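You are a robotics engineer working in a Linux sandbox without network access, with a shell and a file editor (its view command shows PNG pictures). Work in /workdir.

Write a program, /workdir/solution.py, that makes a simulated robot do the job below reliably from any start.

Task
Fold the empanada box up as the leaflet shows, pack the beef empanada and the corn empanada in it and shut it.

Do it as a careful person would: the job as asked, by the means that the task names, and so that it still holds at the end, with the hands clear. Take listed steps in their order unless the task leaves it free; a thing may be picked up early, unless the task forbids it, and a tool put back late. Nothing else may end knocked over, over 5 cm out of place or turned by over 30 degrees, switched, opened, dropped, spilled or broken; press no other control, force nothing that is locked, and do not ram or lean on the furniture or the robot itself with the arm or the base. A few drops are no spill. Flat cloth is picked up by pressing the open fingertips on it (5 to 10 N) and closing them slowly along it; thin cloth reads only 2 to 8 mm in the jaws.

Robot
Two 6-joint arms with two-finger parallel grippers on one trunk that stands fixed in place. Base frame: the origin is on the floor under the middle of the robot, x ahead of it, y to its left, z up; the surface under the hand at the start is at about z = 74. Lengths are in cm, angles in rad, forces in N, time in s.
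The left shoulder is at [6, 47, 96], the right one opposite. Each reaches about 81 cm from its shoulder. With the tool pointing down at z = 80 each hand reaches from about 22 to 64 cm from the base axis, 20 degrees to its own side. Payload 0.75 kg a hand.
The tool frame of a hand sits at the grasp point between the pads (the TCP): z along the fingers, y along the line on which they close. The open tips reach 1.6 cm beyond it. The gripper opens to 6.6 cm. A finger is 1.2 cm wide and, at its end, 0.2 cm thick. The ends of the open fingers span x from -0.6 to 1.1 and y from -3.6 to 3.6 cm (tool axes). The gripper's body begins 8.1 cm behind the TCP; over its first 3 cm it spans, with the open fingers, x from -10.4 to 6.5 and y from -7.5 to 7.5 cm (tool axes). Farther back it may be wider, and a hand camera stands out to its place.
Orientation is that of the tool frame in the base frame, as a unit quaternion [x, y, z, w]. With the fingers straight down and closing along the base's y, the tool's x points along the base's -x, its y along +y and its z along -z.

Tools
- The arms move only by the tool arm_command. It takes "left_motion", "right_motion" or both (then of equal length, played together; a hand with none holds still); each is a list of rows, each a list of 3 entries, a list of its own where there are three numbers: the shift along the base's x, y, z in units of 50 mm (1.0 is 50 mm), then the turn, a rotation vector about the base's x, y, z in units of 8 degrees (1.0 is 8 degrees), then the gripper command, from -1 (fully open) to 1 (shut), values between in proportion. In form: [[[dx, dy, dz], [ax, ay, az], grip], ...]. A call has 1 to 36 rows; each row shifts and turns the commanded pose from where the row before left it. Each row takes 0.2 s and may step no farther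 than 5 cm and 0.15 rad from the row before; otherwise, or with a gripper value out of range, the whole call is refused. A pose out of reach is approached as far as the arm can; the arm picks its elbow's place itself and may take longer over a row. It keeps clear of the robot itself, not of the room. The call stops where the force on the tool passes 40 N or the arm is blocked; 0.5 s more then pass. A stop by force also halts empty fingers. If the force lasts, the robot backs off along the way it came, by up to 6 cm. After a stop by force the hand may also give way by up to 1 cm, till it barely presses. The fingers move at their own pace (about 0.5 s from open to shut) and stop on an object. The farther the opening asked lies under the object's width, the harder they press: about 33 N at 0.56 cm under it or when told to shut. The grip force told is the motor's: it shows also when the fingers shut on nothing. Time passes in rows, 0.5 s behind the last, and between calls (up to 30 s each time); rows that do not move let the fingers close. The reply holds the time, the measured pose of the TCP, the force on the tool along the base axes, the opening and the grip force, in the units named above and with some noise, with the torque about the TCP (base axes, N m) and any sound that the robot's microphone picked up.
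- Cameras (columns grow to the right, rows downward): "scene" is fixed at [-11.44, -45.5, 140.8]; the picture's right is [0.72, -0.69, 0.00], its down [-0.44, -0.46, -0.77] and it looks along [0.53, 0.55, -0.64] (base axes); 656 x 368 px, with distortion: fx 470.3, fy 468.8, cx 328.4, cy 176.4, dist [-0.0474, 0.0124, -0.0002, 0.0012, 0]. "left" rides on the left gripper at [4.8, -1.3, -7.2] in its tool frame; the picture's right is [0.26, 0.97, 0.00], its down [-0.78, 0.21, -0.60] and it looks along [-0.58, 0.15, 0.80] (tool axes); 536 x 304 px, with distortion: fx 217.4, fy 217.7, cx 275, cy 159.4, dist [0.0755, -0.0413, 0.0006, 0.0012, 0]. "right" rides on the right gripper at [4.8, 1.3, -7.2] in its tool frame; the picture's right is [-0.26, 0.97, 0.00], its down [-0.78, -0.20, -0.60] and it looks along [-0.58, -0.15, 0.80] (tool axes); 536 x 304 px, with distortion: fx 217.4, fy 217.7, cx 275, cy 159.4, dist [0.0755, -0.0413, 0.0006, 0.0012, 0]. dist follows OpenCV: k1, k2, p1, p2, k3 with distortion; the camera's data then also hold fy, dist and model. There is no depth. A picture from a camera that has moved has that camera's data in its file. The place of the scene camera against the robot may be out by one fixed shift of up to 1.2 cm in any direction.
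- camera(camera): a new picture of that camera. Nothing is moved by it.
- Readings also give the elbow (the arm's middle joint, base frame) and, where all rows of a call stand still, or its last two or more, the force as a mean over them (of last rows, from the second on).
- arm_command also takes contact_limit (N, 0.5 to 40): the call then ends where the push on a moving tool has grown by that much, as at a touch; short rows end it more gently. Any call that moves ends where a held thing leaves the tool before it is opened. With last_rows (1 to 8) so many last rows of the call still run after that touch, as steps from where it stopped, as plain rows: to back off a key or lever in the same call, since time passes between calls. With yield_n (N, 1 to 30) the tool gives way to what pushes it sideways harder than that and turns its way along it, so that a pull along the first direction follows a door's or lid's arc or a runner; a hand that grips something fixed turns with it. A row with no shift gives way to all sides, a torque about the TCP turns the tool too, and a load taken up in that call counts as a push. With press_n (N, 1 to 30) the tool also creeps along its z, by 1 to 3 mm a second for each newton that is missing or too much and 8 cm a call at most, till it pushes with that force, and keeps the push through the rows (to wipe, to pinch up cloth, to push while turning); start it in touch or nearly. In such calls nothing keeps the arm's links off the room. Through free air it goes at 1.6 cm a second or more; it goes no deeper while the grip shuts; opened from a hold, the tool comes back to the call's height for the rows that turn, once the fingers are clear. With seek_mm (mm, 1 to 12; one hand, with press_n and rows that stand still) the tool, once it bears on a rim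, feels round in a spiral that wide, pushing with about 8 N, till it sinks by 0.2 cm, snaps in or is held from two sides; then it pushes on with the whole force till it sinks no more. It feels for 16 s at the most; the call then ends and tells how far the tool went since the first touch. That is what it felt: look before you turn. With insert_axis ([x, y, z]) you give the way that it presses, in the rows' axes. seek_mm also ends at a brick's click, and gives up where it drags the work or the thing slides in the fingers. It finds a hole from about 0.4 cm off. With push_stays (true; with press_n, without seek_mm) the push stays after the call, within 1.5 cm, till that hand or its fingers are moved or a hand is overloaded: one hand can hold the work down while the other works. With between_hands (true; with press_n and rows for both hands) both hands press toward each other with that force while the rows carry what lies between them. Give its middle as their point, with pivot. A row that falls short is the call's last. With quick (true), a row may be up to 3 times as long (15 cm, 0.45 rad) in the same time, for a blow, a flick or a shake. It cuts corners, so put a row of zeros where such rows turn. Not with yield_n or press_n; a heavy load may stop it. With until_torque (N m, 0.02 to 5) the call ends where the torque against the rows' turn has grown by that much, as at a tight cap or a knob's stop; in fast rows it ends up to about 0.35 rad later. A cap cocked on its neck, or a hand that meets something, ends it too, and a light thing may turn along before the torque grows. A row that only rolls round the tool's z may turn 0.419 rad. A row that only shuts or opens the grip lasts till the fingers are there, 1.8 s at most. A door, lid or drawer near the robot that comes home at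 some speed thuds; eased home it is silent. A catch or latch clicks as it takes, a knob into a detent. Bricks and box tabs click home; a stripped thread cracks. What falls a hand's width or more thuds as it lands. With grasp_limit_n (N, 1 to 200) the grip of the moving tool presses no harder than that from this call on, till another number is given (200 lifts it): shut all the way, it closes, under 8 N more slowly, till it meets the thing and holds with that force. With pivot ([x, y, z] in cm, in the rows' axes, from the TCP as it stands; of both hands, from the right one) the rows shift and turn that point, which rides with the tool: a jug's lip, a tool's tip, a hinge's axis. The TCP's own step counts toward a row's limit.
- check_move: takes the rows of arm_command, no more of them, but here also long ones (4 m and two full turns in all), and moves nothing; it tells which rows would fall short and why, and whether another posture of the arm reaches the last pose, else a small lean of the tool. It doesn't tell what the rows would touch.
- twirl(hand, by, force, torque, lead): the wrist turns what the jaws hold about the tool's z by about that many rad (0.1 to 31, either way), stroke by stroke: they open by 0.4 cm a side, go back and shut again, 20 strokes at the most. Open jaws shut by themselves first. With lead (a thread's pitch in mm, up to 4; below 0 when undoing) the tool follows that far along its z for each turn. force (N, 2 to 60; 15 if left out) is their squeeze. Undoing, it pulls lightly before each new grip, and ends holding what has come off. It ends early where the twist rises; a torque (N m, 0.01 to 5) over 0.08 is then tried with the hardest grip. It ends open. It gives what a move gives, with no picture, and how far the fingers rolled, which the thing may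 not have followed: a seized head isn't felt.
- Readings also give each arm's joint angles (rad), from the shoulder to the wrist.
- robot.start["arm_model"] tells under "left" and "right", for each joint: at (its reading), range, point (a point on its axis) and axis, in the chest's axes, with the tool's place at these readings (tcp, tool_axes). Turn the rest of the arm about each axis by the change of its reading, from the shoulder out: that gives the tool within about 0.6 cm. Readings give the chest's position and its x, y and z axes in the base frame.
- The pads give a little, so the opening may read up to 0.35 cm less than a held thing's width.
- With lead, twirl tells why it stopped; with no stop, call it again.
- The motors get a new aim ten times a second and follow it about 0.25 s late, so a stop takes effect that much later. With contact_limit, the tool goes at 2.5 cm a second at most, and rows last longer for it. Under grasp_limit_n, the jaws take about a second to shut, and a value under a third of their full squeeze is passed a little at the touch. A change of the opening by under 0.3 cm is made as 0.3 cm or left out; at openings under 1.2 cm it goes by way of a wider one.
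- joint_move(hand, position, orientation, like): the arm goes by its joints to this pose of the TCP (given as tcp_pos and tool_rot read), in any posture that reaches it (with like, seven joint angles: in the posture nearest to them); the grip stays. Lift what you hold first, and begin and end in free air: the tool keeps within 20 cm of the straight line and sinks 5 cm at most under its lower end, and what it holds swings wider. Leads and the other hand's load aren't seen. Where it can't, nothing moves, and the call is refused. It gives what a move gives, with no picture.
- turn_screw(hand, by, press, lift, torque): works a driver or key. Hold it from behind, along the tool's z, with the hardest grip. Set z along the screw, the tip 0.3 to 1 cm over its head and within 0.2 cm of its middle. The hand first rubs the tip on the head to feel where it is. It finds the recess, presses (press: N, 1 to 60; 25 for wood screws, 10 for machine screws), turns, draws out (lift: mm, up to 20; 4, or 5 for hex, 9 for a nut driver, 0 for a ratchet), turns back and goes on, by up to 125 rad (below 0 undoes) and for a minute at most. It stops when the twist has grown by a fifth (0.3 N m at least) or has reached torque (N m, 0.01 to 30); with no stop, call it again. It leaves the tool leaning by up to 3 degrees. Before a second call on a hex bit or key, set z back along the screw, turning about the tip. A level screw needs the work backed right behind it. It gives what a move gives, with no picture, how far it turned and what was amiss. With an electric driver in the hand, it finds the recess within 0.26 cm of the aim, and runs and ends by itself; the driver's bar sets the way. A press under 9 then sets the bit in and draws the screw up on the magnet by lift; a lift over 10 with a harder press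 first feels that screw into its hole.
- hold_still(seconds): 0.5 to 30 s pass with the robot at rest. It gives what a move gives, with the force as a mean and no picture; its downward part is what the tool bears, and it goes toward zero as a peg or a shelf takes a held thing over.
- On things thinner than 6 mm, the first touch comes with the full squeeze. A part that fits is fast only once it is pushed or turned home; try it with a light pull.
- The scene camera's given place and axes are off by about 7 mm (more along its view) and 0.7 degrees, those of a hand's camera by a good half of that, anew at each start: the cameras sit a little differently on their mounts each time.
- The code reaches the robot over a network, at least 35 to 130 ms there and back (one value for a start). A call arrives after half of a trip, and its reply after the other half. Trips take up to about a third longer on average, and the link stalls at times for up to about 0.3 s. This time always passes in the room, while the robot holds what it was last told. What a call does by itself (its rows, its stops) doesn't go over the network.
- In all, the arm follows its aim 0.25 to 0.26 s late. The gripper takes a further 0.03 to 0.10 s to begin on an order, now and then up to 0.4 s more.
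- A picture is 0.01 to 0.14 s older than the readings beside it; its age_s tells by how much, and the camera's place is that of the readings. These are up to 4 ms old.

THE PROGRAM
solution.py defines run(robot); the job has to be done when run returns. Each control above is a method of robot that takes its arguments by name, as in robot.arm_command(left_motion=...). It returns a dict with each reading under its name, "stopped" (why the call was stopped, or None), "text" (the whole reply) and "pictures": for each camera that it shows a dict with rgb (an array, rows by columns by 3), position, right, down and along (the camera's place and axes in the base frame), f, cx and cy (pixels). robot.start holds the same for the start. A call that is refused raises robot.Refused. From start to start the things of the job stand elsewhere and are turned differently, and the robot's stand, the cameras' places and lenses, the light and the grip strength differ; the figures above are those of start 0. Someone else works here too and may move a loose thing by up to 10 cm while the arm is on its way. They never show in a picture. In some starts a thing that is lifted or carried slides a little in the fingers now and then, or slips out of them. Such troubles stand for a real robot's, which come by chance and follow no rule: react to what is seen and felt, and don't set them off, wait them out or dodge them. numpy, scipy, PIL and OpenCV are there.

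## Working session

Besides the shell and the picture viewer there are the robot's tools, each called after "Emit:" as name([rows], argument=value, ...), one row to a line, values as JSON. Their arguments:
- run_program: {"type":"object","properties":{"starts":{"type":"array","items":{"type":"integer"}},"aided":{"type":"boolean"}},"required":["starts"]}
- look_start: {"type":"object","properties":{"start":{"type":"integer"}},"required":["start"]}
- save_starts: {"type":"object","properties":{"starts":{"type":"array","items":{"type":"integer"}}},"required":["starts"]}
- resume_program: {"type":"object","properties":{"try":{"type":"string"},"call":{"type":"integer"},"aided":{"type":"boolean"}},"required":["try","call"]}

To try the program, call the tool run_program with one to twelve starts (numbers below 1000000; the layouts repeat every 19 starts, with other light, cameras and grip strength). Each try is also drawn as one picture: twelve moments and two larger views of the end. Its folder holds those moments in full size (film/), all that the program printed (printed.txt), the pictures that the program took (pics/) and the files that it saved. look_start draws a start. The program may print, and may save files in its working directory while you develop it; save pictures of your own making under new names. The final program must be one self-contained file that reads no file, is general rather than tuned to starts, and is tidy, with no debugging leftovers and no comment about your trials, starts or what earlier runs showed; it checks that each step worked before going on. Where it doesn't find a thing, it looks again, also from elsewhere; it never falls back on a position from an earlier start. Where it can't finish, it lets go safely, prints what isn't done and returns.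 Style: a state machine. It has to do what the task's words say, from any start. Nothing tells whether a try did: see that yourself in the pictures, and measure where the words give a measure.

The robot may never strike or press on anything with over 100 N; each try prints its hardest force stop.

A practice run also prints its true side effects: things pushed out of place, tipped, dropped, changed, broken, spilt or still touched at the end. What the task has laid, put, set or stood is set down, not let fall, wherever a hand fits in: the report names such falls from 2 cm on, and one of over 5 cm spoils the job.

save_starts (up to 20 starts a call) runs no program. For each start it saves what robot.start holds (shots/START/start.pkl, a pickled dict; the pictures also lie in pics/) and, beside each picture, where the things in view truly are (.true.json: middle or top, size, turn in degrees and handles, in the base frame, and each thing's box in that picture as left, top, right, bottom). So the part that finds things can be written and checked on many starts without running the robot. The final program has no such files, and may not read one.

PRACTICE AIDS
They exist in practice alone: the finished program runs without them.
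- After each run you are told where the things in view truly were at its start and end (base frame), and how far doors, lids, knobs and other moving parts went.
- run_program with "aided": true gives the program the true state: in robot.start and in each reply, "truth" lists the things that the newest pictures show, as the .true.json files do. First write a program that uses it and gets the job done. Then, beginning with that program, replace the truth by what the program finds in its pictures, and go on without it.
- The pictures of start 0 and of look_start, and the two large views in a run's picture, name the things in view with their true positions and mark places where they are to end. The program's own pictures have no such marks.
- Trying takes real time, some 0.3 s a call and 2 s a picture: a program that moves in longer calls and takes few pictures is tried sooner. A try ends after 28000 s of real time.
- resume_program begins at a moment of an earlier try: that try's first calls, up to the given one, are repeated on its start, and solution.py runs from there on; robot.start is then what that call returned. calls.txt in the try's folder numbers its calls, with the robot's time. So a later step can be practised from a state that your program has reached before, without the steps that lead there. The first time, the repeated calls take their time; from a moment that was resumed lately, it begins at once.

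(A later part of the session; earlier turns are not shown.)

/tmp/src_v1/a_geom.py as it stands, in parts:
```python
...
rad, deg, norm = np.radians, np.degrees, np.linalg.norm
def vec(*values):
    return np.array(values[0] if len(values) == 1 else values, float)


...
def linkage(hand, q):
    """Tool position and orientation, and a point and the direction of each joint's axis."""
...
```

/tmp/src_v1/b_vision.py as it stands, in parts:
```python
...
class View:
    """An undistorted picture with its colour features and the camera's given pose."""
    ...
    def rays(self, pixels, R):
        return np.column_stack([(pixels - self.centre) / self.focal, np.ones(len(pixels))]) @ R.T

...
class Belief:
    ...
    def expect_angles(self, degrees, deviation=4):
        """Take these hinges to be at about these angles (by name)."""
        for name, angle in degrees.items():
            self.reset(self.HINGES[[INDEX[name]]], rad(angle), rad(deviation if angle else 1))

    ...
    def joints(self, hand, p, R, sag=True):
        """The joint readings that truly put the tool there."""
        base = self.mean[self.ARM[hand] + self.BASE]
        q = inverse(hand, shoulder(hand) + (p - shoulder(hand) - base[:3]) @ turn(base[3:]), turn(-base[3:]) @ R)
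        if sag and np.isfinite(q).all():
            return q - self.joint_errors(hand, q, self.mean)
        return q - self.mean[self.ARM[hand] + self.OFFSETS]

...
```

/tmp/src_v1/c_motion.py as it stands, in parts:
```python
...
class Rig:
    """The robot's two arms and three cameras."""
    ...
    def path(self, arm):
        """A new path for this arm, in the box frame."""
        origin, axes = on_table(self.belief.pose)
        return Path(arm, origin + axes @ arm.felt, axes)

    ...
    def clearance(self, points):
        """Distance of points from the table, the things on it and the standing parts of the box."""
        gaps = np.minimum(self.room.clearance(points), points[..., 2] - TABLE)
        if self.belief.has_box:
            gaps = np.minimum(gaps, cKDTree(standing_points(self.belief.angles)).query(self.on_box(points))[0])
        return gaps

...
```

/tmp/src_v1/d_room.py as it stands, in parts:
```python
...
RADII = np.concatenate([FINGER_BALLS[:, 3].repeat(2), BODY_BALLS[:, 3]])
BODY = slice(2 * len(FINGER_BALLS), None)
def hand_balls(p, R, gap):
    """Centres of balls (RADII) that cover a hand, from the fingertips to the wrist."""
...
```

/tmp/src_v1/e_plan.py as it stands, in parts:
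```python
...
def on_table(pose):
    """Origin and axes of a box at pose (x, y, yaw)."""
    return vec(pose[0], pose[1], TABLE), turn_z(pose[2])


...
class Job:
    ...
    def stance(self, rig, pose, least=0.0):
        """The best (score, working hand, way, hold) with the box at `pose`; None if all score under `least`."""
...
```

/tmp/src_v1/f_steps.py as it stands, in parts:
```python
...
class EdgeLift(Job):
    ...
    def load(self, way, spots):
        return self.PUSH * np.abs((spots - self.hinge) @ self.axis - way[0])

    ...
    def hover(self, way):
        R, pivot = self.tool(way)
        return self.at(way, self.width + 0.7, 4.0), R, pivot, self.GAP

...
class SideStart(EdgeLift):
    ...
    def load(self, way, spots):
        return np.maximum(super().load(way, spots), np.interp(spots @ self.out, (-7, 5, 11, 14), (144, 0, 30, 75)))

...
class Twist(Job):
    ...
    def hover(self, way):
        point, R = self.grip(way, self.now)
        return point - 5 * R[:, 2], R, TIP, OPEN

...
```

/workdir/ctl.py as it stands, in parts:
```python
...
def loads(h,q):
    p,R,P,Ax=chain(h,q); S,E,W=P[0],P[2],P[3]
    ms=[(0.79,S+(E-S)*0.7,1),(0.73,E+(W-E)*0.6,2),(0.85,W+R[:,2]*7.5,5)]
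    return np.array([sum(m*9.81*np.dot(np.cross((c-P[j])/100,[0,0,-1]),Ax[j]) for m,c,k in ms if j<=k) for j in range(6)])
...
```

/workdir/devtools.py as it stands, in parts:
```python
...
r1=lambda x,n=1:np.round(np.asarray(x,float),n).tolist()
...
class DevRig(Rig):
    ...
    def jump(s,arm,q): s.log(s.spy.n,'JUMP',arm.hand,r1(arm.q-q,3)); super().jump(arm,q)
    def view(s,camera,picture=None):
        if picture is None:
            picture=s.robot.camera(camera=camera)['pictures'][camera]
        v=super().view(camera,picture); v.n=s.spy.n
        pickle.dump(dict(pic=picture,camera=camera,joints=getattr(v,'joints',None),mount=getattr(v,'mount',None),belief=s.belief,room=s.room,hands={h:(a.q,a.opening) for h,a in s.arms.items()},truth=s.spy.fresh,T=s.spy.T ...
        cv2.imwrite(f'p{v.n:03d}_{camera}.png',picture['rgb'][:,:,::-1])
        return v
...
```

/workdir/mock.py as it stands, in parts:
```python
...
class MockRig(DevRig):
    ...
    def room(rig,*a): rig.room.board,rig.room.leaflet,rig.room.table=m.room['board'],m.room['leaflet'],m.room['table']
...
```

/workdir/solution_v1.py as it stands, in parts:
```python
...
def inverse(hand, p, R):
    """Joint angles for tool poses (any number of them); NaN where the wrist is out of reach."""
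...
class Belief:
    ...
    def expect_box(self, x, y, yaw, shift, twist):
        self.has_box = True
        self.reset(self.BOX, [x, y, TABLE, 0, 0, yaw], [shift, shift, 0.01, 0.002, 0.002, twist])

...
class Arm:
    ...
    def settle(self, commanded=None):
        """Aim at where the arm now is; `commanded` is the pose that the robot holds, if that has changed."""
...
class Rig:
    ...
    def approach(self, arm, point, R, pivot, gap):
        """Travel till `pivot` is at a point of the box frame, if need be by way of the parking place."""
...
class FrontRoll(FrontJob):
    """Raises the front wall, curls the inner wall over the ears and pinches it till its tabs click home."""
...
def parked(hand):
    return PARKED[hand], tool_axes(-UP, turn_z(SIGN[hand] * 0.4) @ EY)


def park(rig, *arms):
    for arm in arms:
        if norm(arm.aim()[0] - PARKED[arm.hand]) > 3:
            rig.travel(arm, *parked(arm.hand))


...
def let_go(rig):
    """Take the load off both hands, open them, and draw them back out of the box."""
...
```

```bash
cd /workdir && d=$(ls -d runs/075_start36*); tail -150 $d/calls.txt | awk '{printf "%s:%s:%s ", $1,$2,substr($4,1,5)} END{print ""}'; ls $d/pics | tail -60 | tr '\n' ' '
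```

```text
327:965.8:arm_c 328:966.5:joint 329:967.5:arm_c 330:972.2:arm_c 331:973.0:joint 332:974.0:arm_c 333:981.0:arm_c 334:981.0:camer 335:981.1:camer 336:990.5:arm_c 337:996.0:arm_c 338:996.0:camer 339:996.2:camer 340:998.6:arm_c 341:999.9:arm_c 342:1001.3:arm_c 343:1004.9:arm_c 344:1005.0:camer 345:1005.2:camer 346:1007.1:arm_c 347:1012.9:arm_c 348:1016.0:arm_c 349:1018.3:arm_c 350:1020.7:arm_c 351:1023.0:arm_c 352:1025.6:arm_c 353:1028.8:arm_c 354:1031.3:arm_c 355:1033.9:arm_c 356:1034.6:joint 357:1035.6:arm_c 358:1040.2:arm_c 359:1040.9:joint 360:1041.9:arm_c 361:1049.0:arm_c 362:1049.1:camer 363:1049.2:camer 364:1058.5:arm_c 365:1058.6:camer 366:1078.0:arm_c 367:1078.0:camer 368:1081.0:arm_c 369:1085.0:arm_c 370:1087.7:arm_c 371:1091.9:arm_c 372:1092.0:camer 373:1092.1:camer 374:1109.4:arm_c 375:1110.6:arm_c 376:1110.6:camer 377:1110.9:camer 378:1113.8:arm_c 379:1121.6:arm_c 380:1124.2:arm_c 381:1127.4:arm_c 382:1130.5:arm_c 383:1130.5:camer 384:1130.7:camer 385:1135.0:arm_c 386:1135.0:camer 387:1135.3:camer 388:1137.8:arm_c 389:1141.2:arm_c 390:1147.4:arm_c 391:1147.4:camer 392:1147.5:camer 393:1156.8:arm_c 394:1161.8:arm_c 395:1161.8:camer 396:1172.4:arm_c 397:1172.5:camer 398:1172.7:camer 399:1174.8:arm_c 400:1176.2:arm_c 401:1177.5:arm_c 402:1181.5:arm_c 403:1182.3:joint 404:1183.5:arm_c 405:1186.0:arm_c 406:1188.6:arm_c 407:1192.3:arm_c 408:1193.1:joint 409:1194.1:arm_c 410:1197.1:arm_c 411:1197.8:joint 412:1198.8:arm_c 413:1204.8:arm_c 414:1204.9:camer 415:1205.0:camer 416:1216.3:arm_c 417:1221.8:arm_c 418:1221.9:camer 419:1229.6:arm_c 420:1229.7:camer 421:1229.9:camer 422:1232.4:arm_c 423:1239.6:arm_c 424:1244.9:arm_c 425:1245.0:camer 426:1245.1:camer 427:1253.8:arm_c 428:1253.8:camer 429:1263.7:arm_c 430:1271.6:arm_c 431:1271.6:camer 432:1271.8:camer 433:1274.0:arm_c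 434:1275.3:arm_c 435:1276.7:arm_c 436:1280.4:arm_c 437:1283.0:arm_c 438:1285.6:arm_c 439:1293.2:arm_c 440:1293.9:joint 441:1294.8:arm_c 442:1297.8:arm_c 443:1298.6:joint 444:1299.5:arm_c 445:1304.9:arm_c 446:1304.9:camer 447:1305.0:camer 448:1313.7:arm_c 449:1313.8:camer 450:1323.3:arm_c 451:1330.1:arm_c 452:1330.2:camer 453:1330.3:camer 454:1333.1:arm_c 455:1338.7:arm_c 456:1343.9:arm_c 457:1344.0:camer 458:1344.1:camer 459:1352.5:arm_c 460:1352.5:camer 461:1362.2:arm_c 462:1369.0:arm_c 463:1369.0:camer 464:1369.2:camer 465:1371.3:arm_c 466:1372.7:arm_c 467:1374.1:arm_c 468:1377.8:arm_c 469:1380.2:arm_c 470:1382.6:arm_c 471:1388.9:arm_c 472:1389.7:joint 473:1390.7:arm_c 474:1393.6:arm_c 475:1394.4:joint 476:1395.4:arm_c 
415_scene.json 415_scene.png 421_left.json 421_left.png 422_scene.json 422_scene.png 424_left.json 424_left.png 425_scene.json 425_scene.png 429_right.json 429_right.png 430_scene.json 430_scene.png 433_left.json 433_left.png 435_left.json 435_left.png 436_scene.json 436_scene.png 452_right.json 452_right.png 453_scene.json 453_scene.png 456_left.json 456_left.png 458_left.json 458_left.png 459_scene.json 459_scene.png 463_right.json 463_right.png 464_scene.json 464_scene.png 466_right.json 466_right.png 469_left.json 469_left.png 470_scene.json 470_scene.png 484_right.json 484_right.png 485_scene.json 485_scene.png 487_right.json 487_right.png 490_left.json 490_left.png 491_scene.json 491_scene.png 495_right.json 495_right.png 496_scene.json 496_scene.png 498_right.json 498_right.png 501_left.json 501_left.png 502_scene.json 502_scene.png 
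```

```bash
cd /workdir && d=$(ls -d runs/075_start36*); ls $d/pics/*.png | sed 's/.*\///' | tail -52 | tr '\n' ' '; python3 - <<'E'
import cv2,glob,numpy as np
d=glob.glob('/workdir/runs/075_start36*')[0]
fs=sorted(glob.glob(d+'/pics/*.png'))
fs=[f for f in fs if int(f.split('/')[-1][:3])>=345]
sel=[f for f in fs if 'scene' not in f][:16]
ims=[]
for f in sel:
    im=cv2.resize(cv2.imread(f),(402,228)); cv2.putText(im,f.split('/')[-1][:-4],(4,14),0,0.5,(0,0,255),1); ims.append(im)
while len(ims)%4: ims.append(0*ims[0])
cv2.imwrite('/workdir/v/a.png',np.vstack([np.hstack(ims[i:i+4]) for i in range(0,len(ims),4)]))
E
```

```text
314_scene.png 319_right.png 320_scene.png 325_left.png 341_left.png 342_scene.png 345_right.png 346_scene.png 351_left.png 372_left.png 373_scene.png 376_right.png 377_scene.png 382_left.png 383_scene.png 400_left.png 401_scene.png 403_left.png 405_left.png 410_left.png 411_scene.png 414_left.png 415_scene.png 421_left.png 422_scene.png 424_left.png 425_scene.png 429_right.png 430_scene.png 433_left.png 435_left.png 436_scene.png 452_right.png 453_scene.png 456_left.png 458_left.png 459_scene.png 463_right.png 464_scene.png 466_right.png 469_left.png 470_scene.png 484_right.png 485_scene.png 487_right.png 490_left.png 491_scene.png 495_right.png 496_scene.png 498_right.png 501_left.png 502_scene.png 
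```

View /workdir/v/a.png

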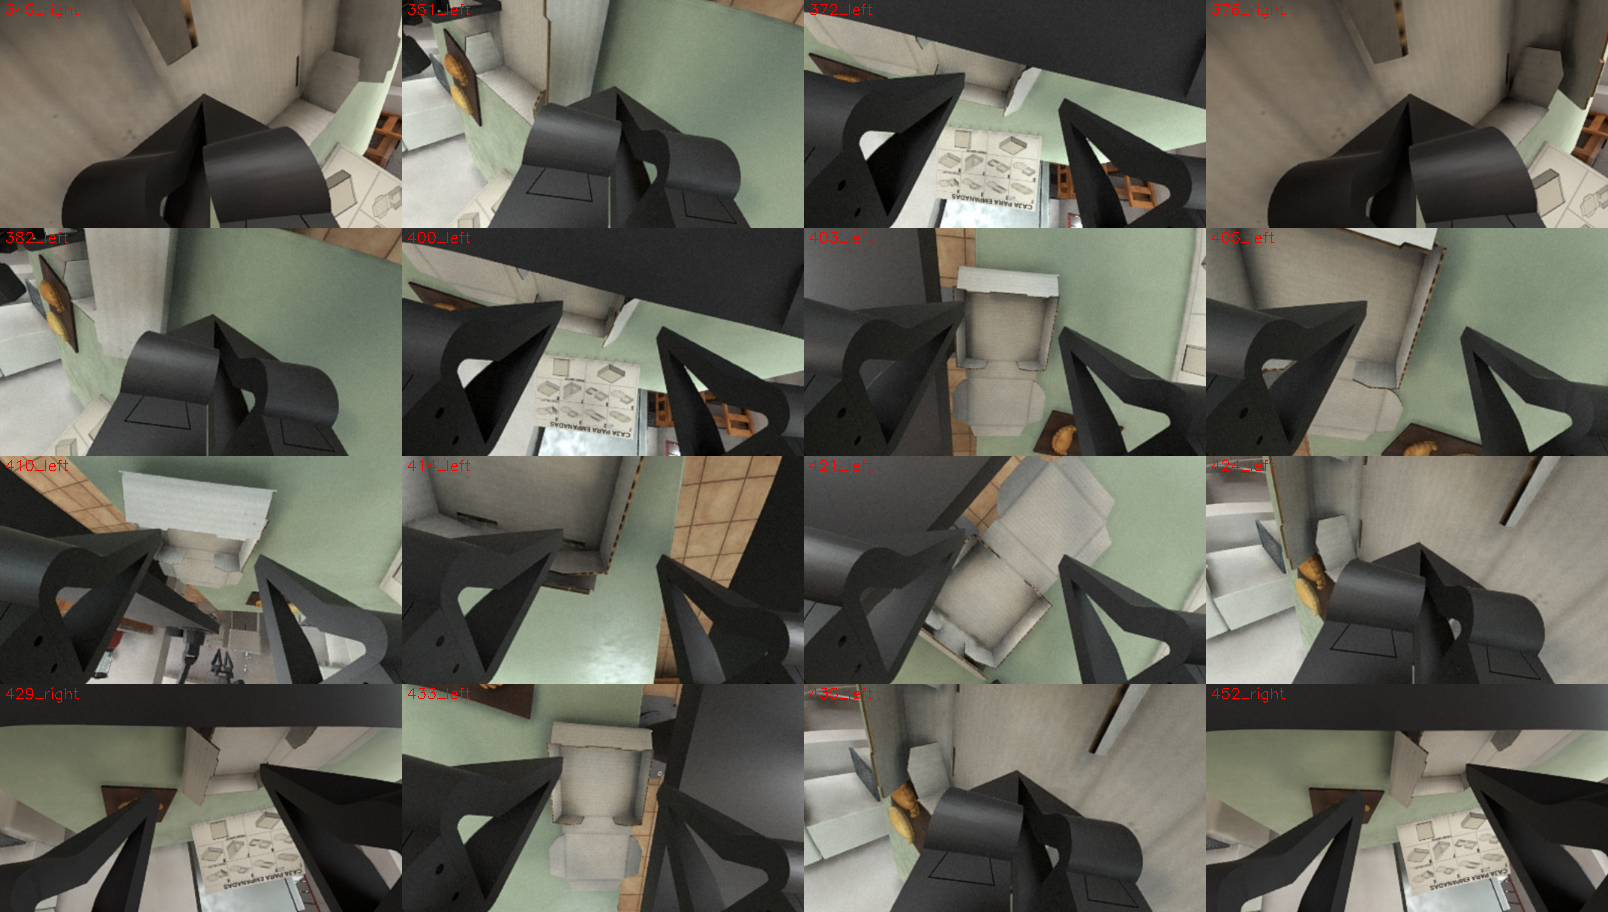

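```bash
cd /workdir && python3 - <<'E'
import cv2,glob,numpy as np
d=glob.glob('/workdir/runs/075_start36*')[0]
fs=sorted(glob.glob(d+'/pics/*scene.png'))
sel=[f for f in fs if int(f.split('/')[-1][:3]) in (401,411,422,425,436,453,470,485,502)]
ims=[]
for f in sel:
    im=cv2.resize(cv2.imread(f),(656,368)); cv2.putText(im,f.split('/')[-1][:-4],(4,14),0,0.5,(0,0,255),1); ims.append(im)
while len(ims)%3: ims.append(0*ims[0])
cv2.imwrite('/workdir/v/a.png',np.vstack([np.hstack(ims[i:i+3]) for i in range(0,len(ims),3)]))
E
ls runs/075_start36*/film
```

```text
00_0s.png
01_89s.png
02_204s.png
03_342s.png
04_609s.png
05_729s.png
06_921s.png
07_1092s.png
08_1148s.png
09_1230s.png
10_1330s.png
11_1395s.png
```

View /workdir/v/a.png

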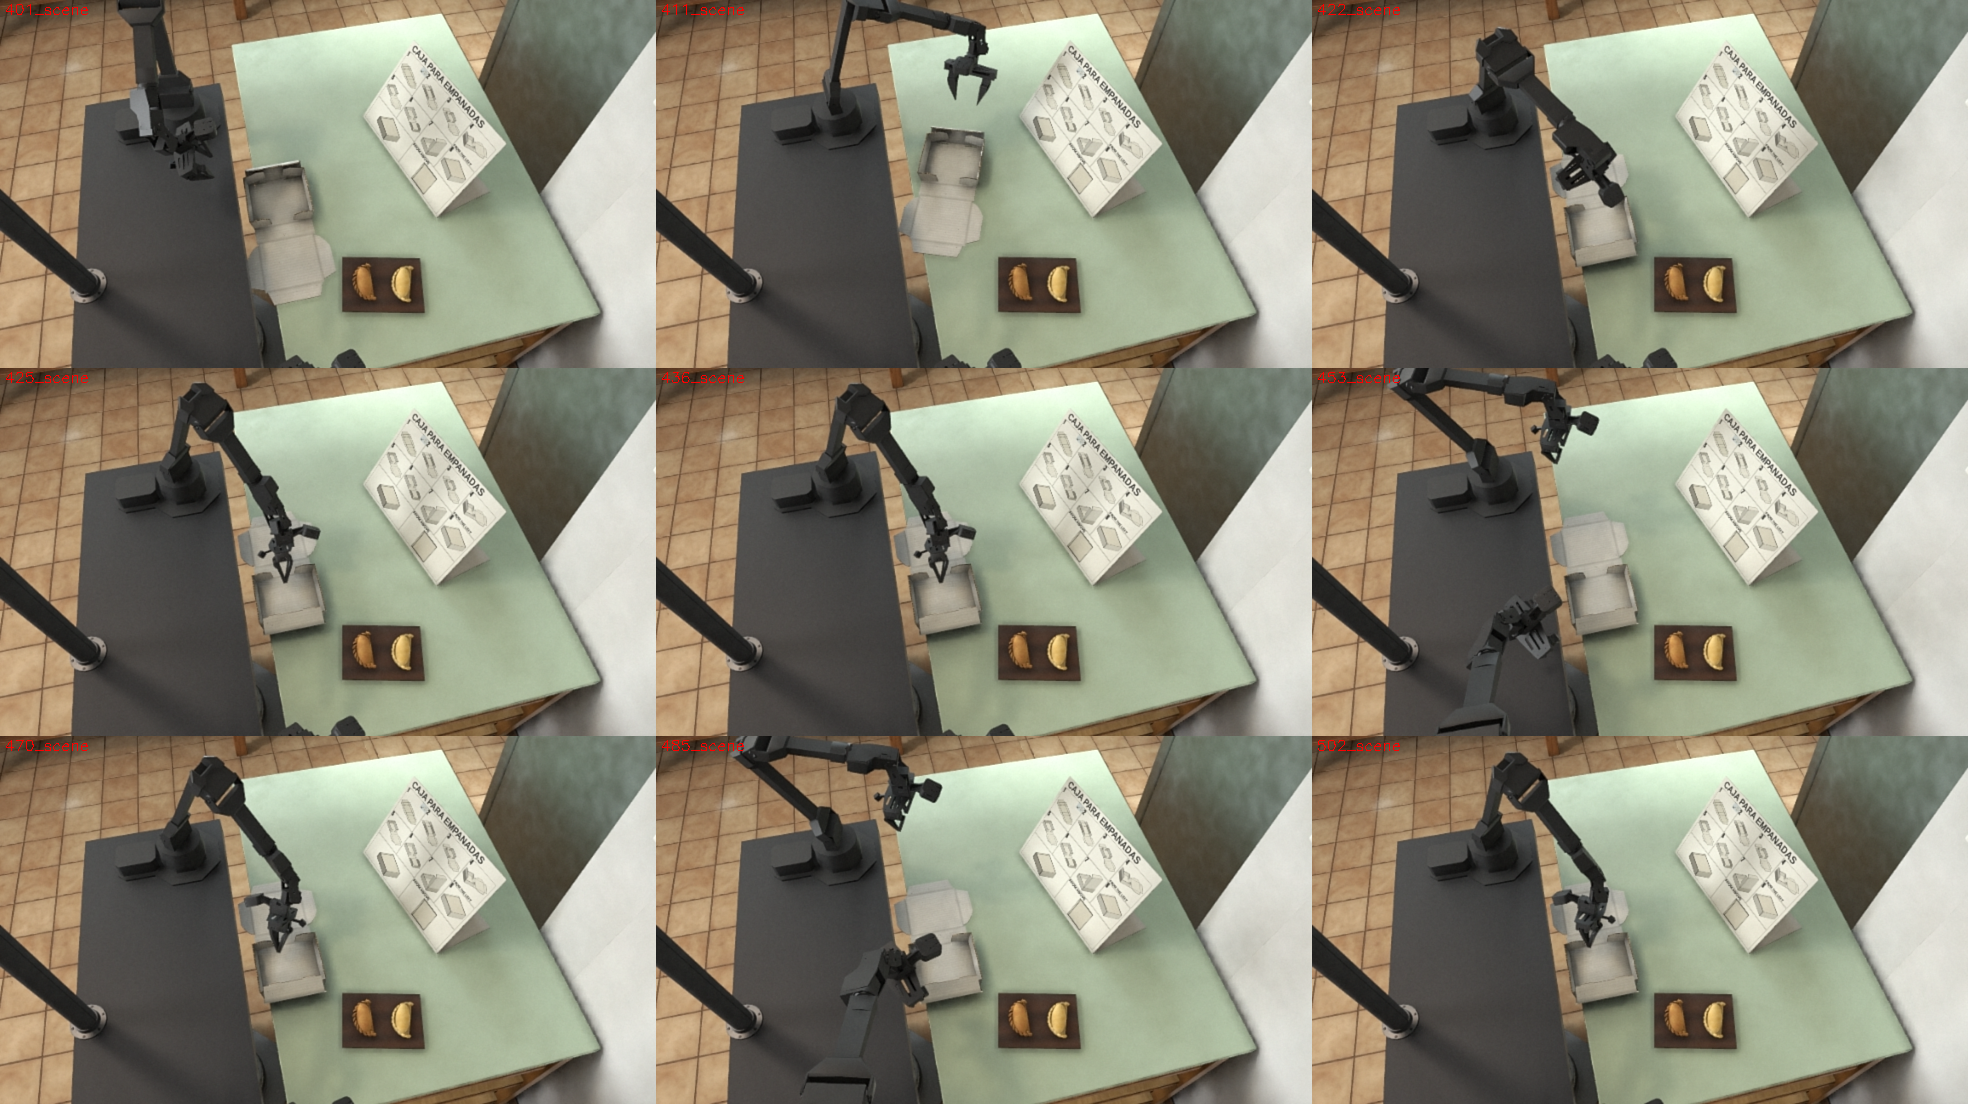

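```bash
cd /workdir && cat src/d_room.py; python3 - <<'E'
import json,glob
d=glob.glob('/workdir/runs/075_start36*')[0]
for n in ('470_scene','484_right','429_right','469_left'):
    j=json.load(open(f'{d}/pics/{n}.json')); print(n,{k:v for k,v in j.items() if k in('position','along')})
E
```

```text
# ---------------------------------------------------------------- keeping clear

PLATE_FRONT, PLATE_TOP = 18.0, 83.5
BOARD_HALF, BOARD_LOADED = vec(7.5, 10.5), 3.5
LEAFLET_HALF, LEAFLET_DEEP, LEAFLET_HIGH = 21.0, 19.3, 26.5
FINGER_BALLS = vec([0.4, 0.2, 0.7, 0.8], [0.4, 0.6, -1.3, 1.4], [0.3, 1.3, -3.8, 2.2], [0.1, 2.0, -6.3, 2.6])
BODY_BALLS = vec([0, 5.2, -10, 2.6], [0, -5.2, -10, 2.6], [0, 0, -10, 3.0], [-4.5, 0, -13, 2.6], [-8, 0, -12, 3.2],
                 [4.2, 0, -9, 2.4], [0, 0, -14.5, 3.8], [0, 0, -19.5, 3.6])
FINGER_HULL = vec([-0.08, 0, 1.67], [0.91, 0, 1.67], [0.91, 0.2, 1.67], [-1.8, 0, -5.6], [2.35, 1.7, -3.2],
                  [-1.8, 5, -5.6], [1.6, 5, -4.4])
RADII = np.concatenate([FINGER_BALLS[:, 3].repeat(2), BODY_BALLS[:, 3]])
BODY = slice(2 * len(FINGER_BALLS), None)


def hand_balls(p, R, gap):
    """Centres of balls (RADII) that cover a hand, from the fingertips to the wrist."""
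    sides = np.tile([1, -1], len(FINGER_BALLS))
    local = np.concatenate([FINGER_BALLS[:, :3].repeat(2, 0), BODY_BALLS[:, :3]])
    local[:len(sides), 1] *= sides
    spread = np.concatenate([sides, np.zeros(len(BODY_BALLS))])[:, None] * EY / 2
    local = local + spread * np.asarray(gap)[..., None, None]
    return p[..., None, :] + local @ np.swapaxes(R, -1, -2)


def forearm_balls(hand, q):
    elbow, wrist = linkage(hand, q)[2][2:4]
    return wrist + np.outer([0.2, 0.4, 0.6, 0.8], elbow - wrist)


def apart(a, radii_a, b, radii_b):
    """The gap between each set of balls in `a` and each set in `b`."""
    gaps = [(cdist(a.reshape(-1, 3), balls) - radii_b).min(1).reshape(len(a), -1) - radii_a for balls in b]
    return np.min(gaps, 2).T


def beyond_rectangle(points, pose, half):
    """Level distance of points from a rectangle at pose (x, y, yaw); negative inside."""
    local = np.abs((points[..., :2] - pose[:2]) @ turn_z(pose[2])[:2, :2]) - half
    return norm(np.maximum(local, 0), axis=-1) + np.minimum(local.max(-1), 0)


def card_points(angles):
    """Points on the edges and across the faces of all panels, in the box frame, and their panels."""
    R, t = panel_frames(angles)
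    middles = vec([[*outline.mean(0), HALF] for outline in OUTLINE])
    rim, panel = EDGE_POINT[::2], EDGE_PANEL[::2]
    points = np.concatenate([rim, (rim + middles[panel])[::2] / 2, middles])
    panel = np.concatenate([panel, panel[::2], np.arange(COUNT)])
    return apply(R[panel], points) + t[panel], panel


def standing_points(*states):
    """Points of the panels that stand up from the table in any of these states."""
    points = np.concatenate([card_points(angles)[0] for angles in states])
    return np.concatenate([points[points[:, 2] > 0.9], [[0, 0, -99]]])


class Room:
    """The table top (a convex outline), the serving board and the leaflet's foot (x, y, yaw each)."""

    def __init__(self):
        self.table = self.board = self.leaflet = None

    def clearance(self, points):
        """Distance of points from the robot's plate, the loaded board and the leaning leaflet."""
        x, height = points[..., 0], points[..., 2] - TABLE
        gap = np.hypot(np.maximum(x - PLATE_FRONT, 0), np.maximum(points[..., 2] - PLATE_TOP, 0))
        if self.board is not None:
            gap = np.minimum(gap, np.hypot(np.maximum(beyond_rectangle(points, self.board, BOARD_HALF), 0),
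                                           np.maximum(height - BOARD_LOADED, 0)))
        if self.leaflet is not None:
            local = (points[..., :2] - self.leaflet[:2]) @ turn_z(self.leaflet[2])[:2, :2]
            slope = unit(vec(LEAFLET_DEEP, LEAFLET_HIGH))
            face = np.maximum(height * slope[0] - local[..., 0] * slope[1], height - LEAFLET_HIGH)
            gap = np.minimum(gap, np.hypot(np.maximum(face, 0), np.maximum(np.abs(local[..., 1]) - LEAFLET_HALF, 0)))
        return gap

    def flat_clearance(self, points):
        """Level distance of points on the table from the board and the leaflet."""
        gap = np.full(points.shape[:-1], 99.0)
        if self.board is not None:
            gap = beyond_rectangle(points, self.board, BOARD_HALF)
        if self.leaflet is not None:
            middle = self.leaflet + turn_z(self.leaflet[2]) @ EX * LEAFLET_DEEP / 2
            gap = np.minimum(gap, beyond_rectangle(points, middle, vec(LEAFLET_DEEP / 2, LEAFLET_HALF)))
        return gap

    def inside_table(self, points):
        return -beyond_outline(self.table, points[..., :2])

    def bare_table(self, eye, rays):
        """Which rays end on the bare table top."""
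        points = eye + rays * (TABLE - eye[2]) / np.minimum(rays[:, 2:], -1e-3)
        return (self.inside_table(points) > 0.5) & (self.flat_clearance(points) > 0.5)
470_scene {'position': [26.58, -52.27, 195.75], 'along': [0.119, 0.524, -0.8434]}
484_right {'position': [15.96, -5.09, 98.31], 'along': [0.8, 0.1122, -0.5894]}
429_right {'position': [10.13, -6.0, 94.06], 'along': [0.8896, 0.2323, -0.3932]}
469_left {'position': [34.86, 16.05, 83.08], 'along': [-0.8264, -0.2603, -0.4993]}
```

```bash
cd /workdir && python3 - <<'E'
import cv2,glob,numpy as np
d=glob.glob('/workdir/runs/075_start36*')[0]
ims=[cv2.imread(f) for f in sorted(glob.glob(d+'/film/*'))[-4:]]
print(ims[0].shape)
ims=[cv2.resize(i,(800,int(800*i.shape[0]/i.shape[1]))) for i in ims]
cv2.imwrite('/workdir/v/a.png',np.vstack([np.hstack(ims[:2]),np.hstack(ims[2:])]))
E
```

```text
(400, 640, 3)
```

View /workdir/v/a.png

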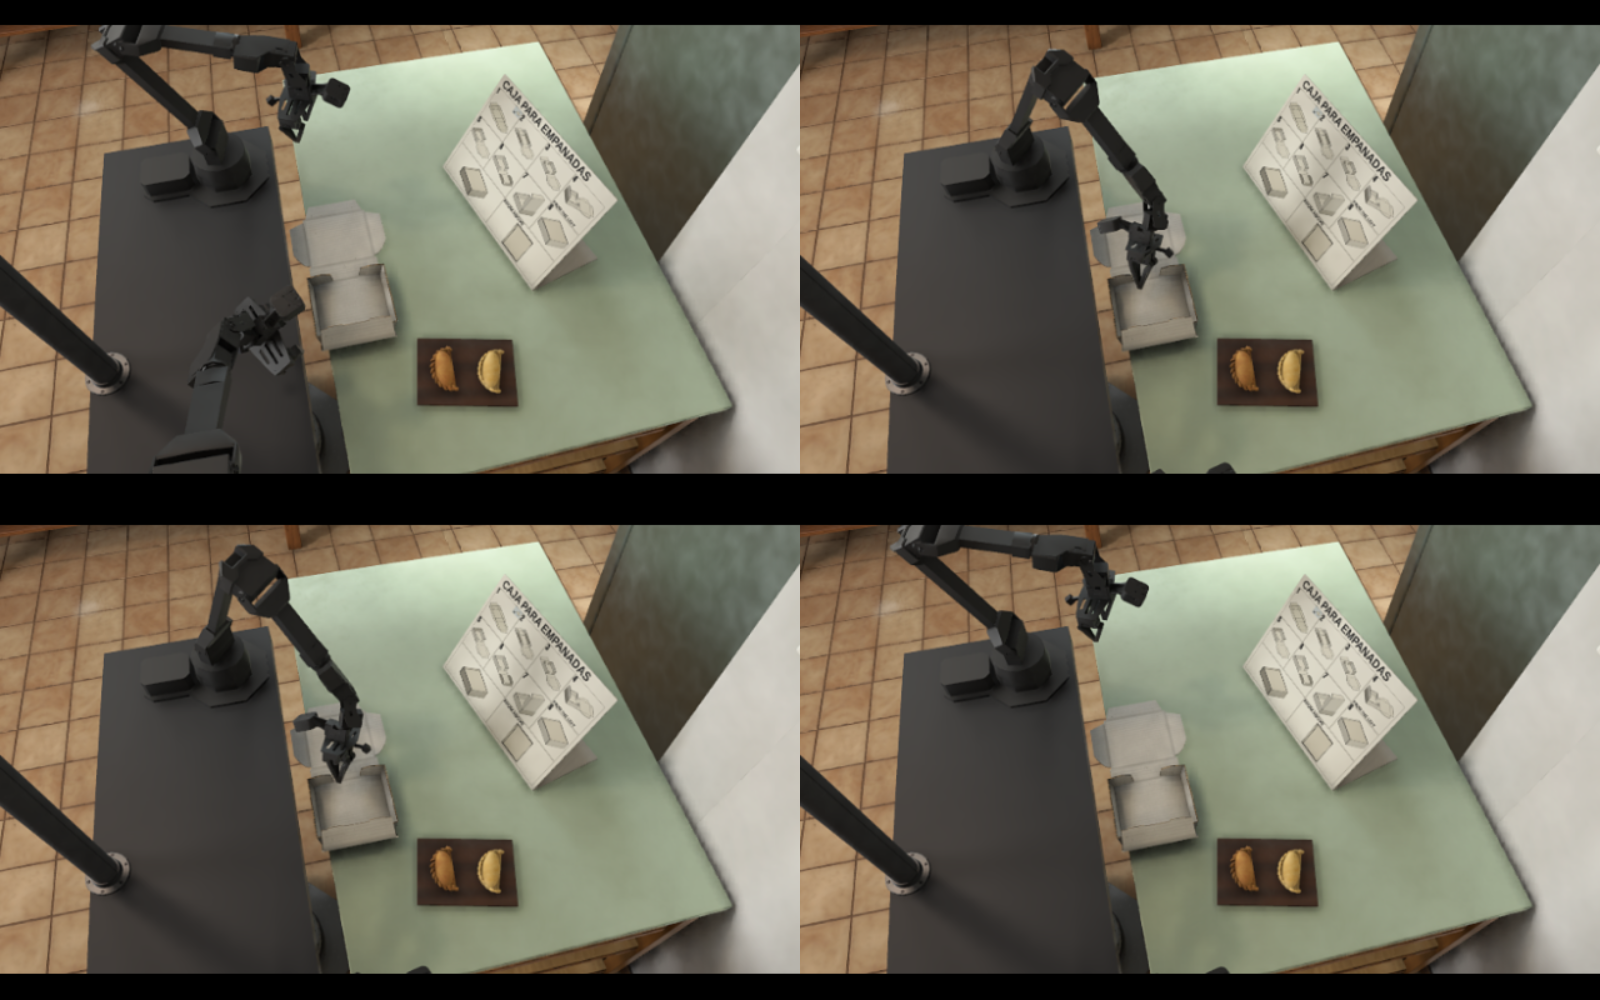

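```bash
cd /workdir && cat > /tmp/h36.py <<'E'
import sys; sys.path.insert(0,'/workdir')
from devtools import *
import json
d=glob.glob('/workdir/runs/075_start36*')[0]
def pic(n):
    j=json.load(open(f'{d}/pics/{n}.json')); j['rgb']=cv2.imread(f'{d}/pics/{n}.png')[:,:,::-1]; return j
v=View(pic('502_scene'))
def bp(px,z):
    r=v.rays(vec([px]),v.R)[0]; return r1(v.t+r*(z-v.t[2])/r[2])
im=cv2.imread(f'{d}/pics/453_scene.png')
cv2.imwrite('/workdir/v/a.png',cv2.resize(im[120:368,180:460],None,fx=4,fy=4,interpolation=cv2.INTER_CUBIC))
for name,px,z in (('board tl',(342,257),75),('board bl',(343,311),75),('plate far corner',(220,85),83.5),('plate near',(264,366),83.5),('table corner',(232,45),74),('table near',(287,366),74),('box FL',(264,265),74),('box FR',(324,258),74)):
    print(name,bp(px,z))
E
python3 /tmp/h36.py
```

```text
board tl [41.5, -2.9, 75.0]
board bl [38.3, -17.1, 75.0]
plate far corner [17.0, 57.9, 83.5]
plate near [17.7, -27.6, 83.5]
table corner [22.5, 85.7, 74.0]
table near [22.3, -26.7, 74.0]
box FL [20.9, -0.2, 74.0]
box FR [36.8, -1.7, 74.0]
```

View /workdir/v/a.png

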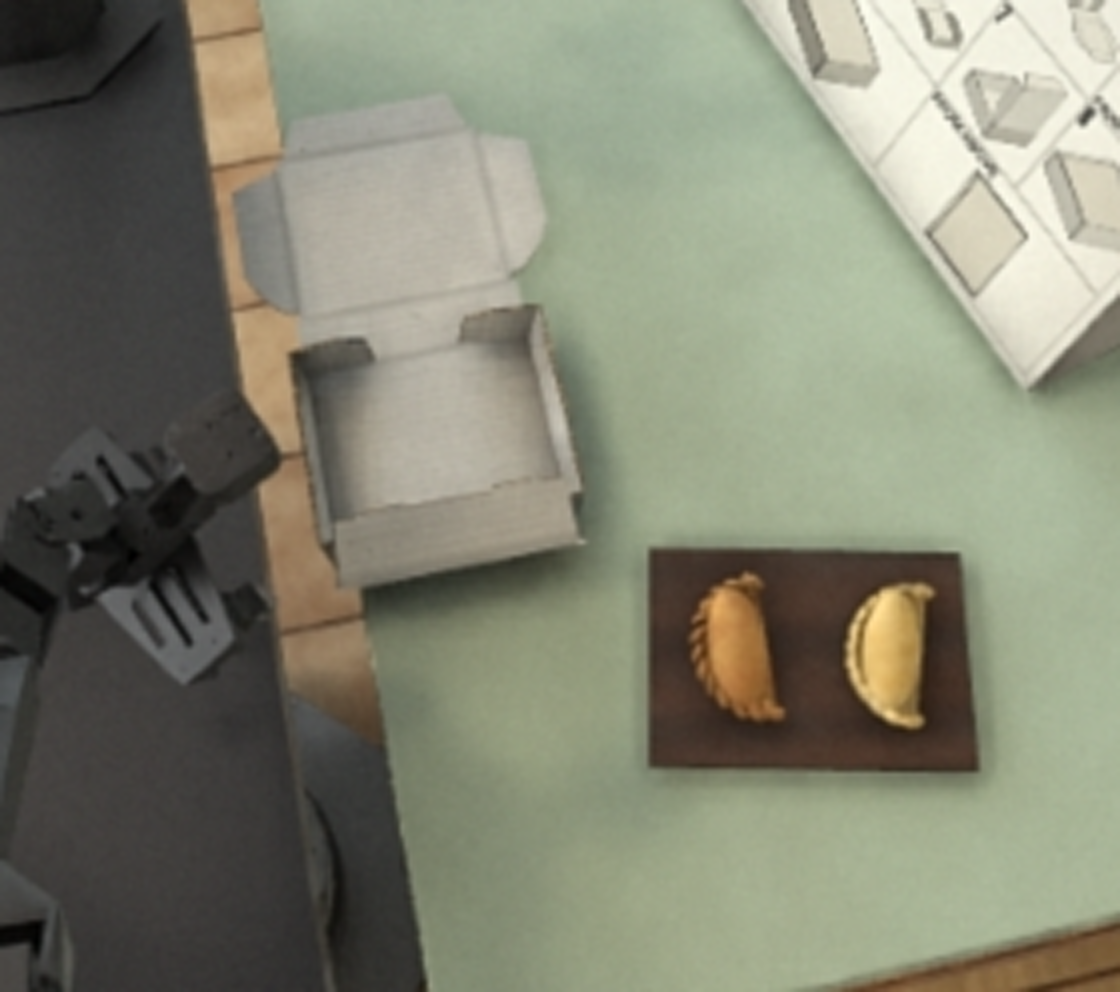

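```bash
cd /workdir && cat > /tmp/h36b.py <<'E'
import sys; sys.path.insert(0,'/workdir')
from devtools import *
snaps=pickle.load(open(glob.glob('/workdir/runs/076_start36*')[0]+'/snaps.pkl','rb'))
k=max(snaps); own,rg=pickle.loads(snaps[k]); rg.pop('T')
g=Rig.__new__(Rig); g.__dict__.update(rg); g.left,g.right=g.arms['left'],g.arms['right']; g.dead_ends=[]; g.setbacks=defaultdict(list)
print('board',g.room.board,'leaf',g.room.leaflet)
b=g.belief; b.expect_angles({'front':50,'top':64,'inner':35,'lid':0,'side+':80,'side-':80})
for pose in (vec(30,10,rad(-5)),vec(29.3,10,rad(-5)),vec(30.5,10,rad(-8))):
  for J in (FrontRoll,TopRecrease):
    j=J(b.angles); st=j.stance(g,pose)
    if not st: print(J.__name__,None); continue
    print(J.__name__,st[:3],st[3].spot)
    hand,way=st[1:3]; pt,R,pv,gap=j.hover(way); o,ax=on_table(pose); p,R=o+ax@(pt-R@pv),ax@R
    q=b.joints(hand,p,R); print(r1(p),r1(R,2),r1(q,2)); balls=hand_balls(p,R,gap); print(r1(balls[BODY]), r1(g.room.clearance(balls)-RADII)); print(r1(linkage(hand,q)[2]))
E
python3 /tmp/h36b.py
```

```text
board [ 51.55555556 -11.77777778   1.34444444] leaf [66.88888889 24.77777778  0.27777778]
FrontRoll (np.float64(0.7375680289597217), 'right', (0, 0, -1, 38)) [0.  3.5 0.3]
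[28.8, -7.7, 79.4] [[-1.0, 0.07, 0.05], [0.09, 0.79, 0.61], [0.0, 0.62, -0.79]] [0.88, 0.46, 2.11, 1.56, 0.38, -0.51]
[[28.6, -9.8, 90.5], [27.9, -17.9, 84.1], [28.3, -13.8, 87.3], [32.6, -16.1, 89.6], [36.1, -15.8, 88.9], [24.1, -12.9, 86.5], [28.0, -16.6, 90.8], [27.8, -19.7, 94.8]] [9.7, 9.6, 9.0, 8.9, 8.2, 8.0, 8.1, 7.6, 10.1, 7.3, 7.9, 11.5, 8.7, 4.4, 8.6, 11.3]
[[6.0, -47.0, 96.0], [6.0, -47.0, 96.0], [17.8, -32.7, 120.3], [28.1, -20.1, 95.1], [28.1, -20.1, 95.1], [28.1, -20.1, 95.1]]
TopRecrease None
FrontRoll (np.float64(0.7375680289597217), 'right', (0, 0, -1, 38)) [0.  3.5 0.3]
[28.1, -7.7, 79.4] [[-1.0, 0.07, 0.05], [0.09, 0.79, 0.61], [0.0, 0.62, -0.79]] [0.9, 0.45, 2.13, 1.6, 0.38, -0.53]
[[27.9, -9.8, 90.5], [27.2, -17.9, 84.1], [27.6, -13.8, 87.3], [31.9, -16.1, 89.6], [35.4, -15.8, 88.9], [23.4, -12.9, 86.5], [27.3, -16.6, 90.8], [27.1, -19.7, 94.8]] [9.0, 8.9, 8.3, 8.2, 7.5, 7.3, 7.4, 6.9, 9.5, 6.6, 7.3, 11.8, 9.0, 3.8, 8.1, 10.9]
[[6.0, -47.0, 96.0], [6.0, -47.0, 96.0], [17.5, -32.6, 120.4], [27.4, -20.1, 95.1], [27.4, -20.1, 95.1], [27.4, -20.1, 95.1]]
TopRecrease None
FrontRoll (np.float64(0.7343786087816867), 'right', (0, 0, -1, 38)) [0.  3.5 0.3]
[28.4, -7.6, 79.4] [[-0.99, 0.11, 0.09], [0.14, 0.78, 0.61], [0.0, 0.62, -0.79]] [0.91, 0.45, 2.13, 1.66, 0.34, -0.55]
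[[28.1, -9.7, 90.5], [26.9, -17.8, 84.1], [27.5, -13.7, 87.3], [31.7, -16.2, 89.6], [35.3, -16.1, 88.9], [23.4, -12.5, 86.5], [27.1, -16.5, 90.8], [26.7, -19.5, 94.8]] [9.3, 9.2, 8.5, 8.4, 7.7, 7.4, 7.6, 6.9, 9.7, 6.4, 7.2, 11.9, 9.0, 3.8, 7.9, 10.6]
[[6.0, -47.0, 96.0], [6.0, -47.0, 96.0], [17.3, -32.5, 120.5], [27.1, -20.0, 95.1], [27.1, -20.0, 95.1], [27.1, -20.0, 95.1]]
TopRecrease None
```

```bash
cd /workdir && cat > solution.py <<'E'
import sys; sys.path.insert(0,'/workdir')
from devtools import *
def run(robot):
    snaps=pickle.load(open(glob.glob('/workdir/runs/076_start36*')[0]+'/snaps.pkl','rb'))
    own,rg=pickle.loads(snaps[max(snaps)])
    g=DevRig(robot); g.belief=b=rg['belief']; g.room=rg['room']
    for a in g.arms.values(): a.belief=b; a.settle((a.read_p,a.read_R)); g.jump(a,inverse(a.hand,*parked(a.hand)))
    b.expect_angles({'front':50,'top':64,'inner':35,'lid':0,'side+':80,'side-':80})
    j=FrontRoll(b.angles); a=g.right
    for pose in (vec(30,10,rad(-5)),vec(30,12,rad(-12))):
      for side in (-1,1):
        b.expect_box(*pose,0.3,0.01)
        try:
            g.approach(a,*j.hover((0,0,side,38)))
            print(side,'ok',r1(a.q,2),r1(a.aim_q,2),r1(a.force))
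        except Trouble as e: print(side,e,r1(a.q,2),r1(a.force))
        g.view('scene')
        try: park(g,a)
        except Trouble as e: print('park',e); let_go(g)
E
```

```text
(no output)
```

Emit:
run_program(starts=[36], aided=true)

```text
start 36: the program ran to its end; ended at 62 s after 20 calls; force stops 0; side effects: none; picture: runs/077_start36/film.png
truly, at the start (base frame, cm): empanada box middle [41.2, 36.6, 74.1], turned 28.0 degrees; beef empanada middle [46.2, -10.8, 76.1], turned 83.0 degrees; empanada box inside top [41.1, 36.8, 74.3], turned 28.0 degrees; corn empanada middle [55.9, -13.1, 76.1], turned 68.0 degrees; empanada box back wall middle [36.5, 45.3, 74.1], turned to -0.0 degrees (shut 90.0, open 0.0); empanada box right back ear middle [45.6, 50.2, 74.1], turned to 0.0 degrees (shut 90.0, open 0.0); empanada box right side middle [50.3, 41.5, 74.1], turned to 0.0 degrees (shut 90.0, open 0.0); empanada box lid middle [32.0, 53.6, 74.1], turned to -0.0 degrees (shut 90.0, open 0.0); empanada box left back ear middle [27.3, 40.4, 74.1], turned to 0.0 degrees (shut 90.0, open 0.0); empanada box left side middle [32.0, 31.7, 74.1], turned to 0.0 degrees (shut 90.0, open 0.0); empanada box right lid wing middle [40.1, 58.3, 74.1], turned to 0.0 degrees (shut 90.0, open 0.0); empanada box front wall middle [45.9, 27.9, 74.1], turned to -0.0 degrees (shut 90.0, open 0.0); empanada box right front ear middle [55.1, 32.6, 74.1], turned to -0.0 degrees (shut 90.0, open 0.0); serving board middle [51.0, -12.0, 74.4], turned 76.0 degrees; empanada box wall top middle [47.1, 25.6, 74.1], turned to -0.0 degrees (shut 90.0, open 0.0); empanada box left front ear middle [36.8, 22.7, 74.1], turned to -0.0 degrees (shut 90.0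, open 0.0)
truly, at the end (base frame, cm): empanada box middle [41.2, 36.6, 74.1], turned 28.0 degrees; beef empanada middle [46.2, -10.8, 76.1], turned 83.0 degrees; empanada box inside top [41.1, 36.8, 74.3], turned 28.0 degrees; corn empanada middle [55.9, -13.1, 76.1], turned 68.0 degrees; empanada box left back ear middle [27.3, 40.4, 74.1], turned to 0.0 degrees (shut 90.0, open 0.0); empanada box left lid wing middle [23.6, 49.4, 74.1], turned to 0.0 degrees (shut 90.0, open 0.0); empanada box back wall middle [36.5, 45.3, 74.1], turned to -0.0 degrees (shut 90.0, open 0.0); empanada box left side middle [32.0, 31.7, 74.1], turned to 0.0 degrees (shut 90.0, open 0.0); empanada box lid middle [32.0, 53.6, 74.1], turned to -0.0 degrees (shut 90.0, open 0.0); empanada box lid flap middle [27.8, 61.5, 74.1], turned to 0.0 degrees (shut 90.0, open 0.0); empanada box right back ear middle [45.6, 50.2, 74.1], turned to 0.0 degrees (shut 90.0, open 0.0); empanada box right lid wing middle [40.1, 58.3, 74.1], turned to 0.0 degrees (shut 90.0, open 0.0); empanada box left front ear middle [36.8, 22.7, 74.1], turned to -0.0 degrees (shut 90.0, open 0.0); empanada box right side middle [50.3, 41.5, 74.1], turned to 0.0 degrees (shut 90.0, open 0.0); empanada box front wall middle [45.9, 27.9, 74.1], turned to -0.0 degrees (shut 90.0, open 0.0); empanada box wall top middle [47.1, 25.6, 74.1], turned to -0.0 degrees (shut 90.0, open 0.0)
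truly, parts that move: empanada box back wall turns from 90 (shut) to 0 (open) degrees: -0 at the start, -0 to -0 on the way, -0 at the end; empanada box right back ear turns from 90 (shut) to 0 (open) degrees: 0 at the start, 0 to 0 on the way, 0 at the end; empanada box right side turns from 90 (shut) to 0 (open) degrees: 0 at the start, 0 to 0 on the way, 0 at the end; empanada box lid turns from 90 (shut) to 0 (open) degrees: -0 at the start, -0 to -0 on the way, -0 at the end; empanada box left back ear turns from 90 (shut) to 0 (open) degrees: 0 at the start, 0 to 0 on the way, 0 at the end; empanada box left side turns from 90 (shut) to 0 (open) degrees: 0 at the start, 0 to 0 on the way, 0 at the end; empanada box right lid wing turns from 90 (shut) to 0 (open) degrees: 0 at the start, 0 to 0 on the way, 0 at the end; empanada box front wall turns from 90 (shut) to 0 (open) degrees: -0 at the start, -0 to -0 on the way, -0 at the end
-1 ok [0.89, 0.46, 2.11, 1.56, 0.39, -0.5] [0.88, 0.46, 2.11, 1.56, 0.38, -0.51] [-1.5, -2.3, 2.7]
1 ok [0.9, 0.45, 2.13, 1.57, 0.37, 2.63] [0.9, 0.45, 2.13, 1.59, 0.38, 2.61] [-0.5, -0.7, -2.0]
-1 ok [1.0, 0.46, 2.12, 1.82, 0.26, -0.57] [1.01, 0.46, 2.12, 1.82, 0.25, -0.56] [-0.3, -3.6, 2.4]
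1 ok [1.03, 0.45, 2.12, 1.89, 0.24, 2.53] [1.03, 0.45, 2.12, 1.87, 0.24, 2.54] [-1.8, -3.4, 1.9]
```

```bash
cd /workdir && cp solution_v1.py solution.py; cat runs/077_start36/calls.txt | awk '{printf "%s:%s:%s ", $1,$2,substr($4,1,5)} END{print ""}'; python3 - <<'E'
import json,glob,cv2,numpy as np
d=glob.glob('/workdir/runs/075_start36*')[0]
sel=['429_right','452_right','463_right','466_right','484_right','487_right','495_right','498_right','501_left']
ims=[]
for n in sel:
    j=json.load(open(f'{d}/pics/{n}.json')); print(n,j['position'],j['along'])
    im=cv2.imread(f'{d}/pics/{n}.png'); cv2.putText(im,n,(4,14),0,0.5,(0,0,255),1); ims.append(im)
cv2.imwrite('/workdir/v/a.png',np.vstack([np.hstack(ims[i:i+3]) for i in range(0,9,3)]))
E
```

```text
1:1.4:joint 2:4.2:joint 3:8.3:arm_c 4:8.3:camer 5:12.5:arm_c 6:20.4:arm_c 7:22.1:arm_c 8:22.9:joint 9:23.9:arm_c 10:23.9:camer 11:31.8:arm_c 12:33.6:arm_c 13:37.8:arm_c 14:37.9:camer 15:42.2:arm_c 16:50.2:arm_c 17:51.9:arm_c 18:52.0:camer 19:59.9:arm_c 20:61.7:arm_c 
429_right [10.13, -6.0, 94.06] [0.8896, 0.2323, -0.3932]
452_right [10.01, -6.79, 93.92] [0.8853, 0.2444, -0.3956]
463_right [16.03, -4.7, 98.58] [0.7979, 0.1117, -0.5923]
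466_right [37.49, -8.62, 102.15] [-0.0549, 0.5454, -0.8364]
484_right [15.96, -5.09, 98.31] [0.8, 0.1122, -0.5894]
487_right [37.41, -8.63, 102.08] [-0.0506, 0.5419, -0.8389]
495_right [15.92, -5.35, 97.96] [0.8001, 0.1121, -0.5893]
498_right [37.38, -9.0, 101.74] [-0.048, 0.5437, -0.838]
501_left [34.33, 16.77, 84.1] [-0.7853, -0.1782, -0.5929]
```

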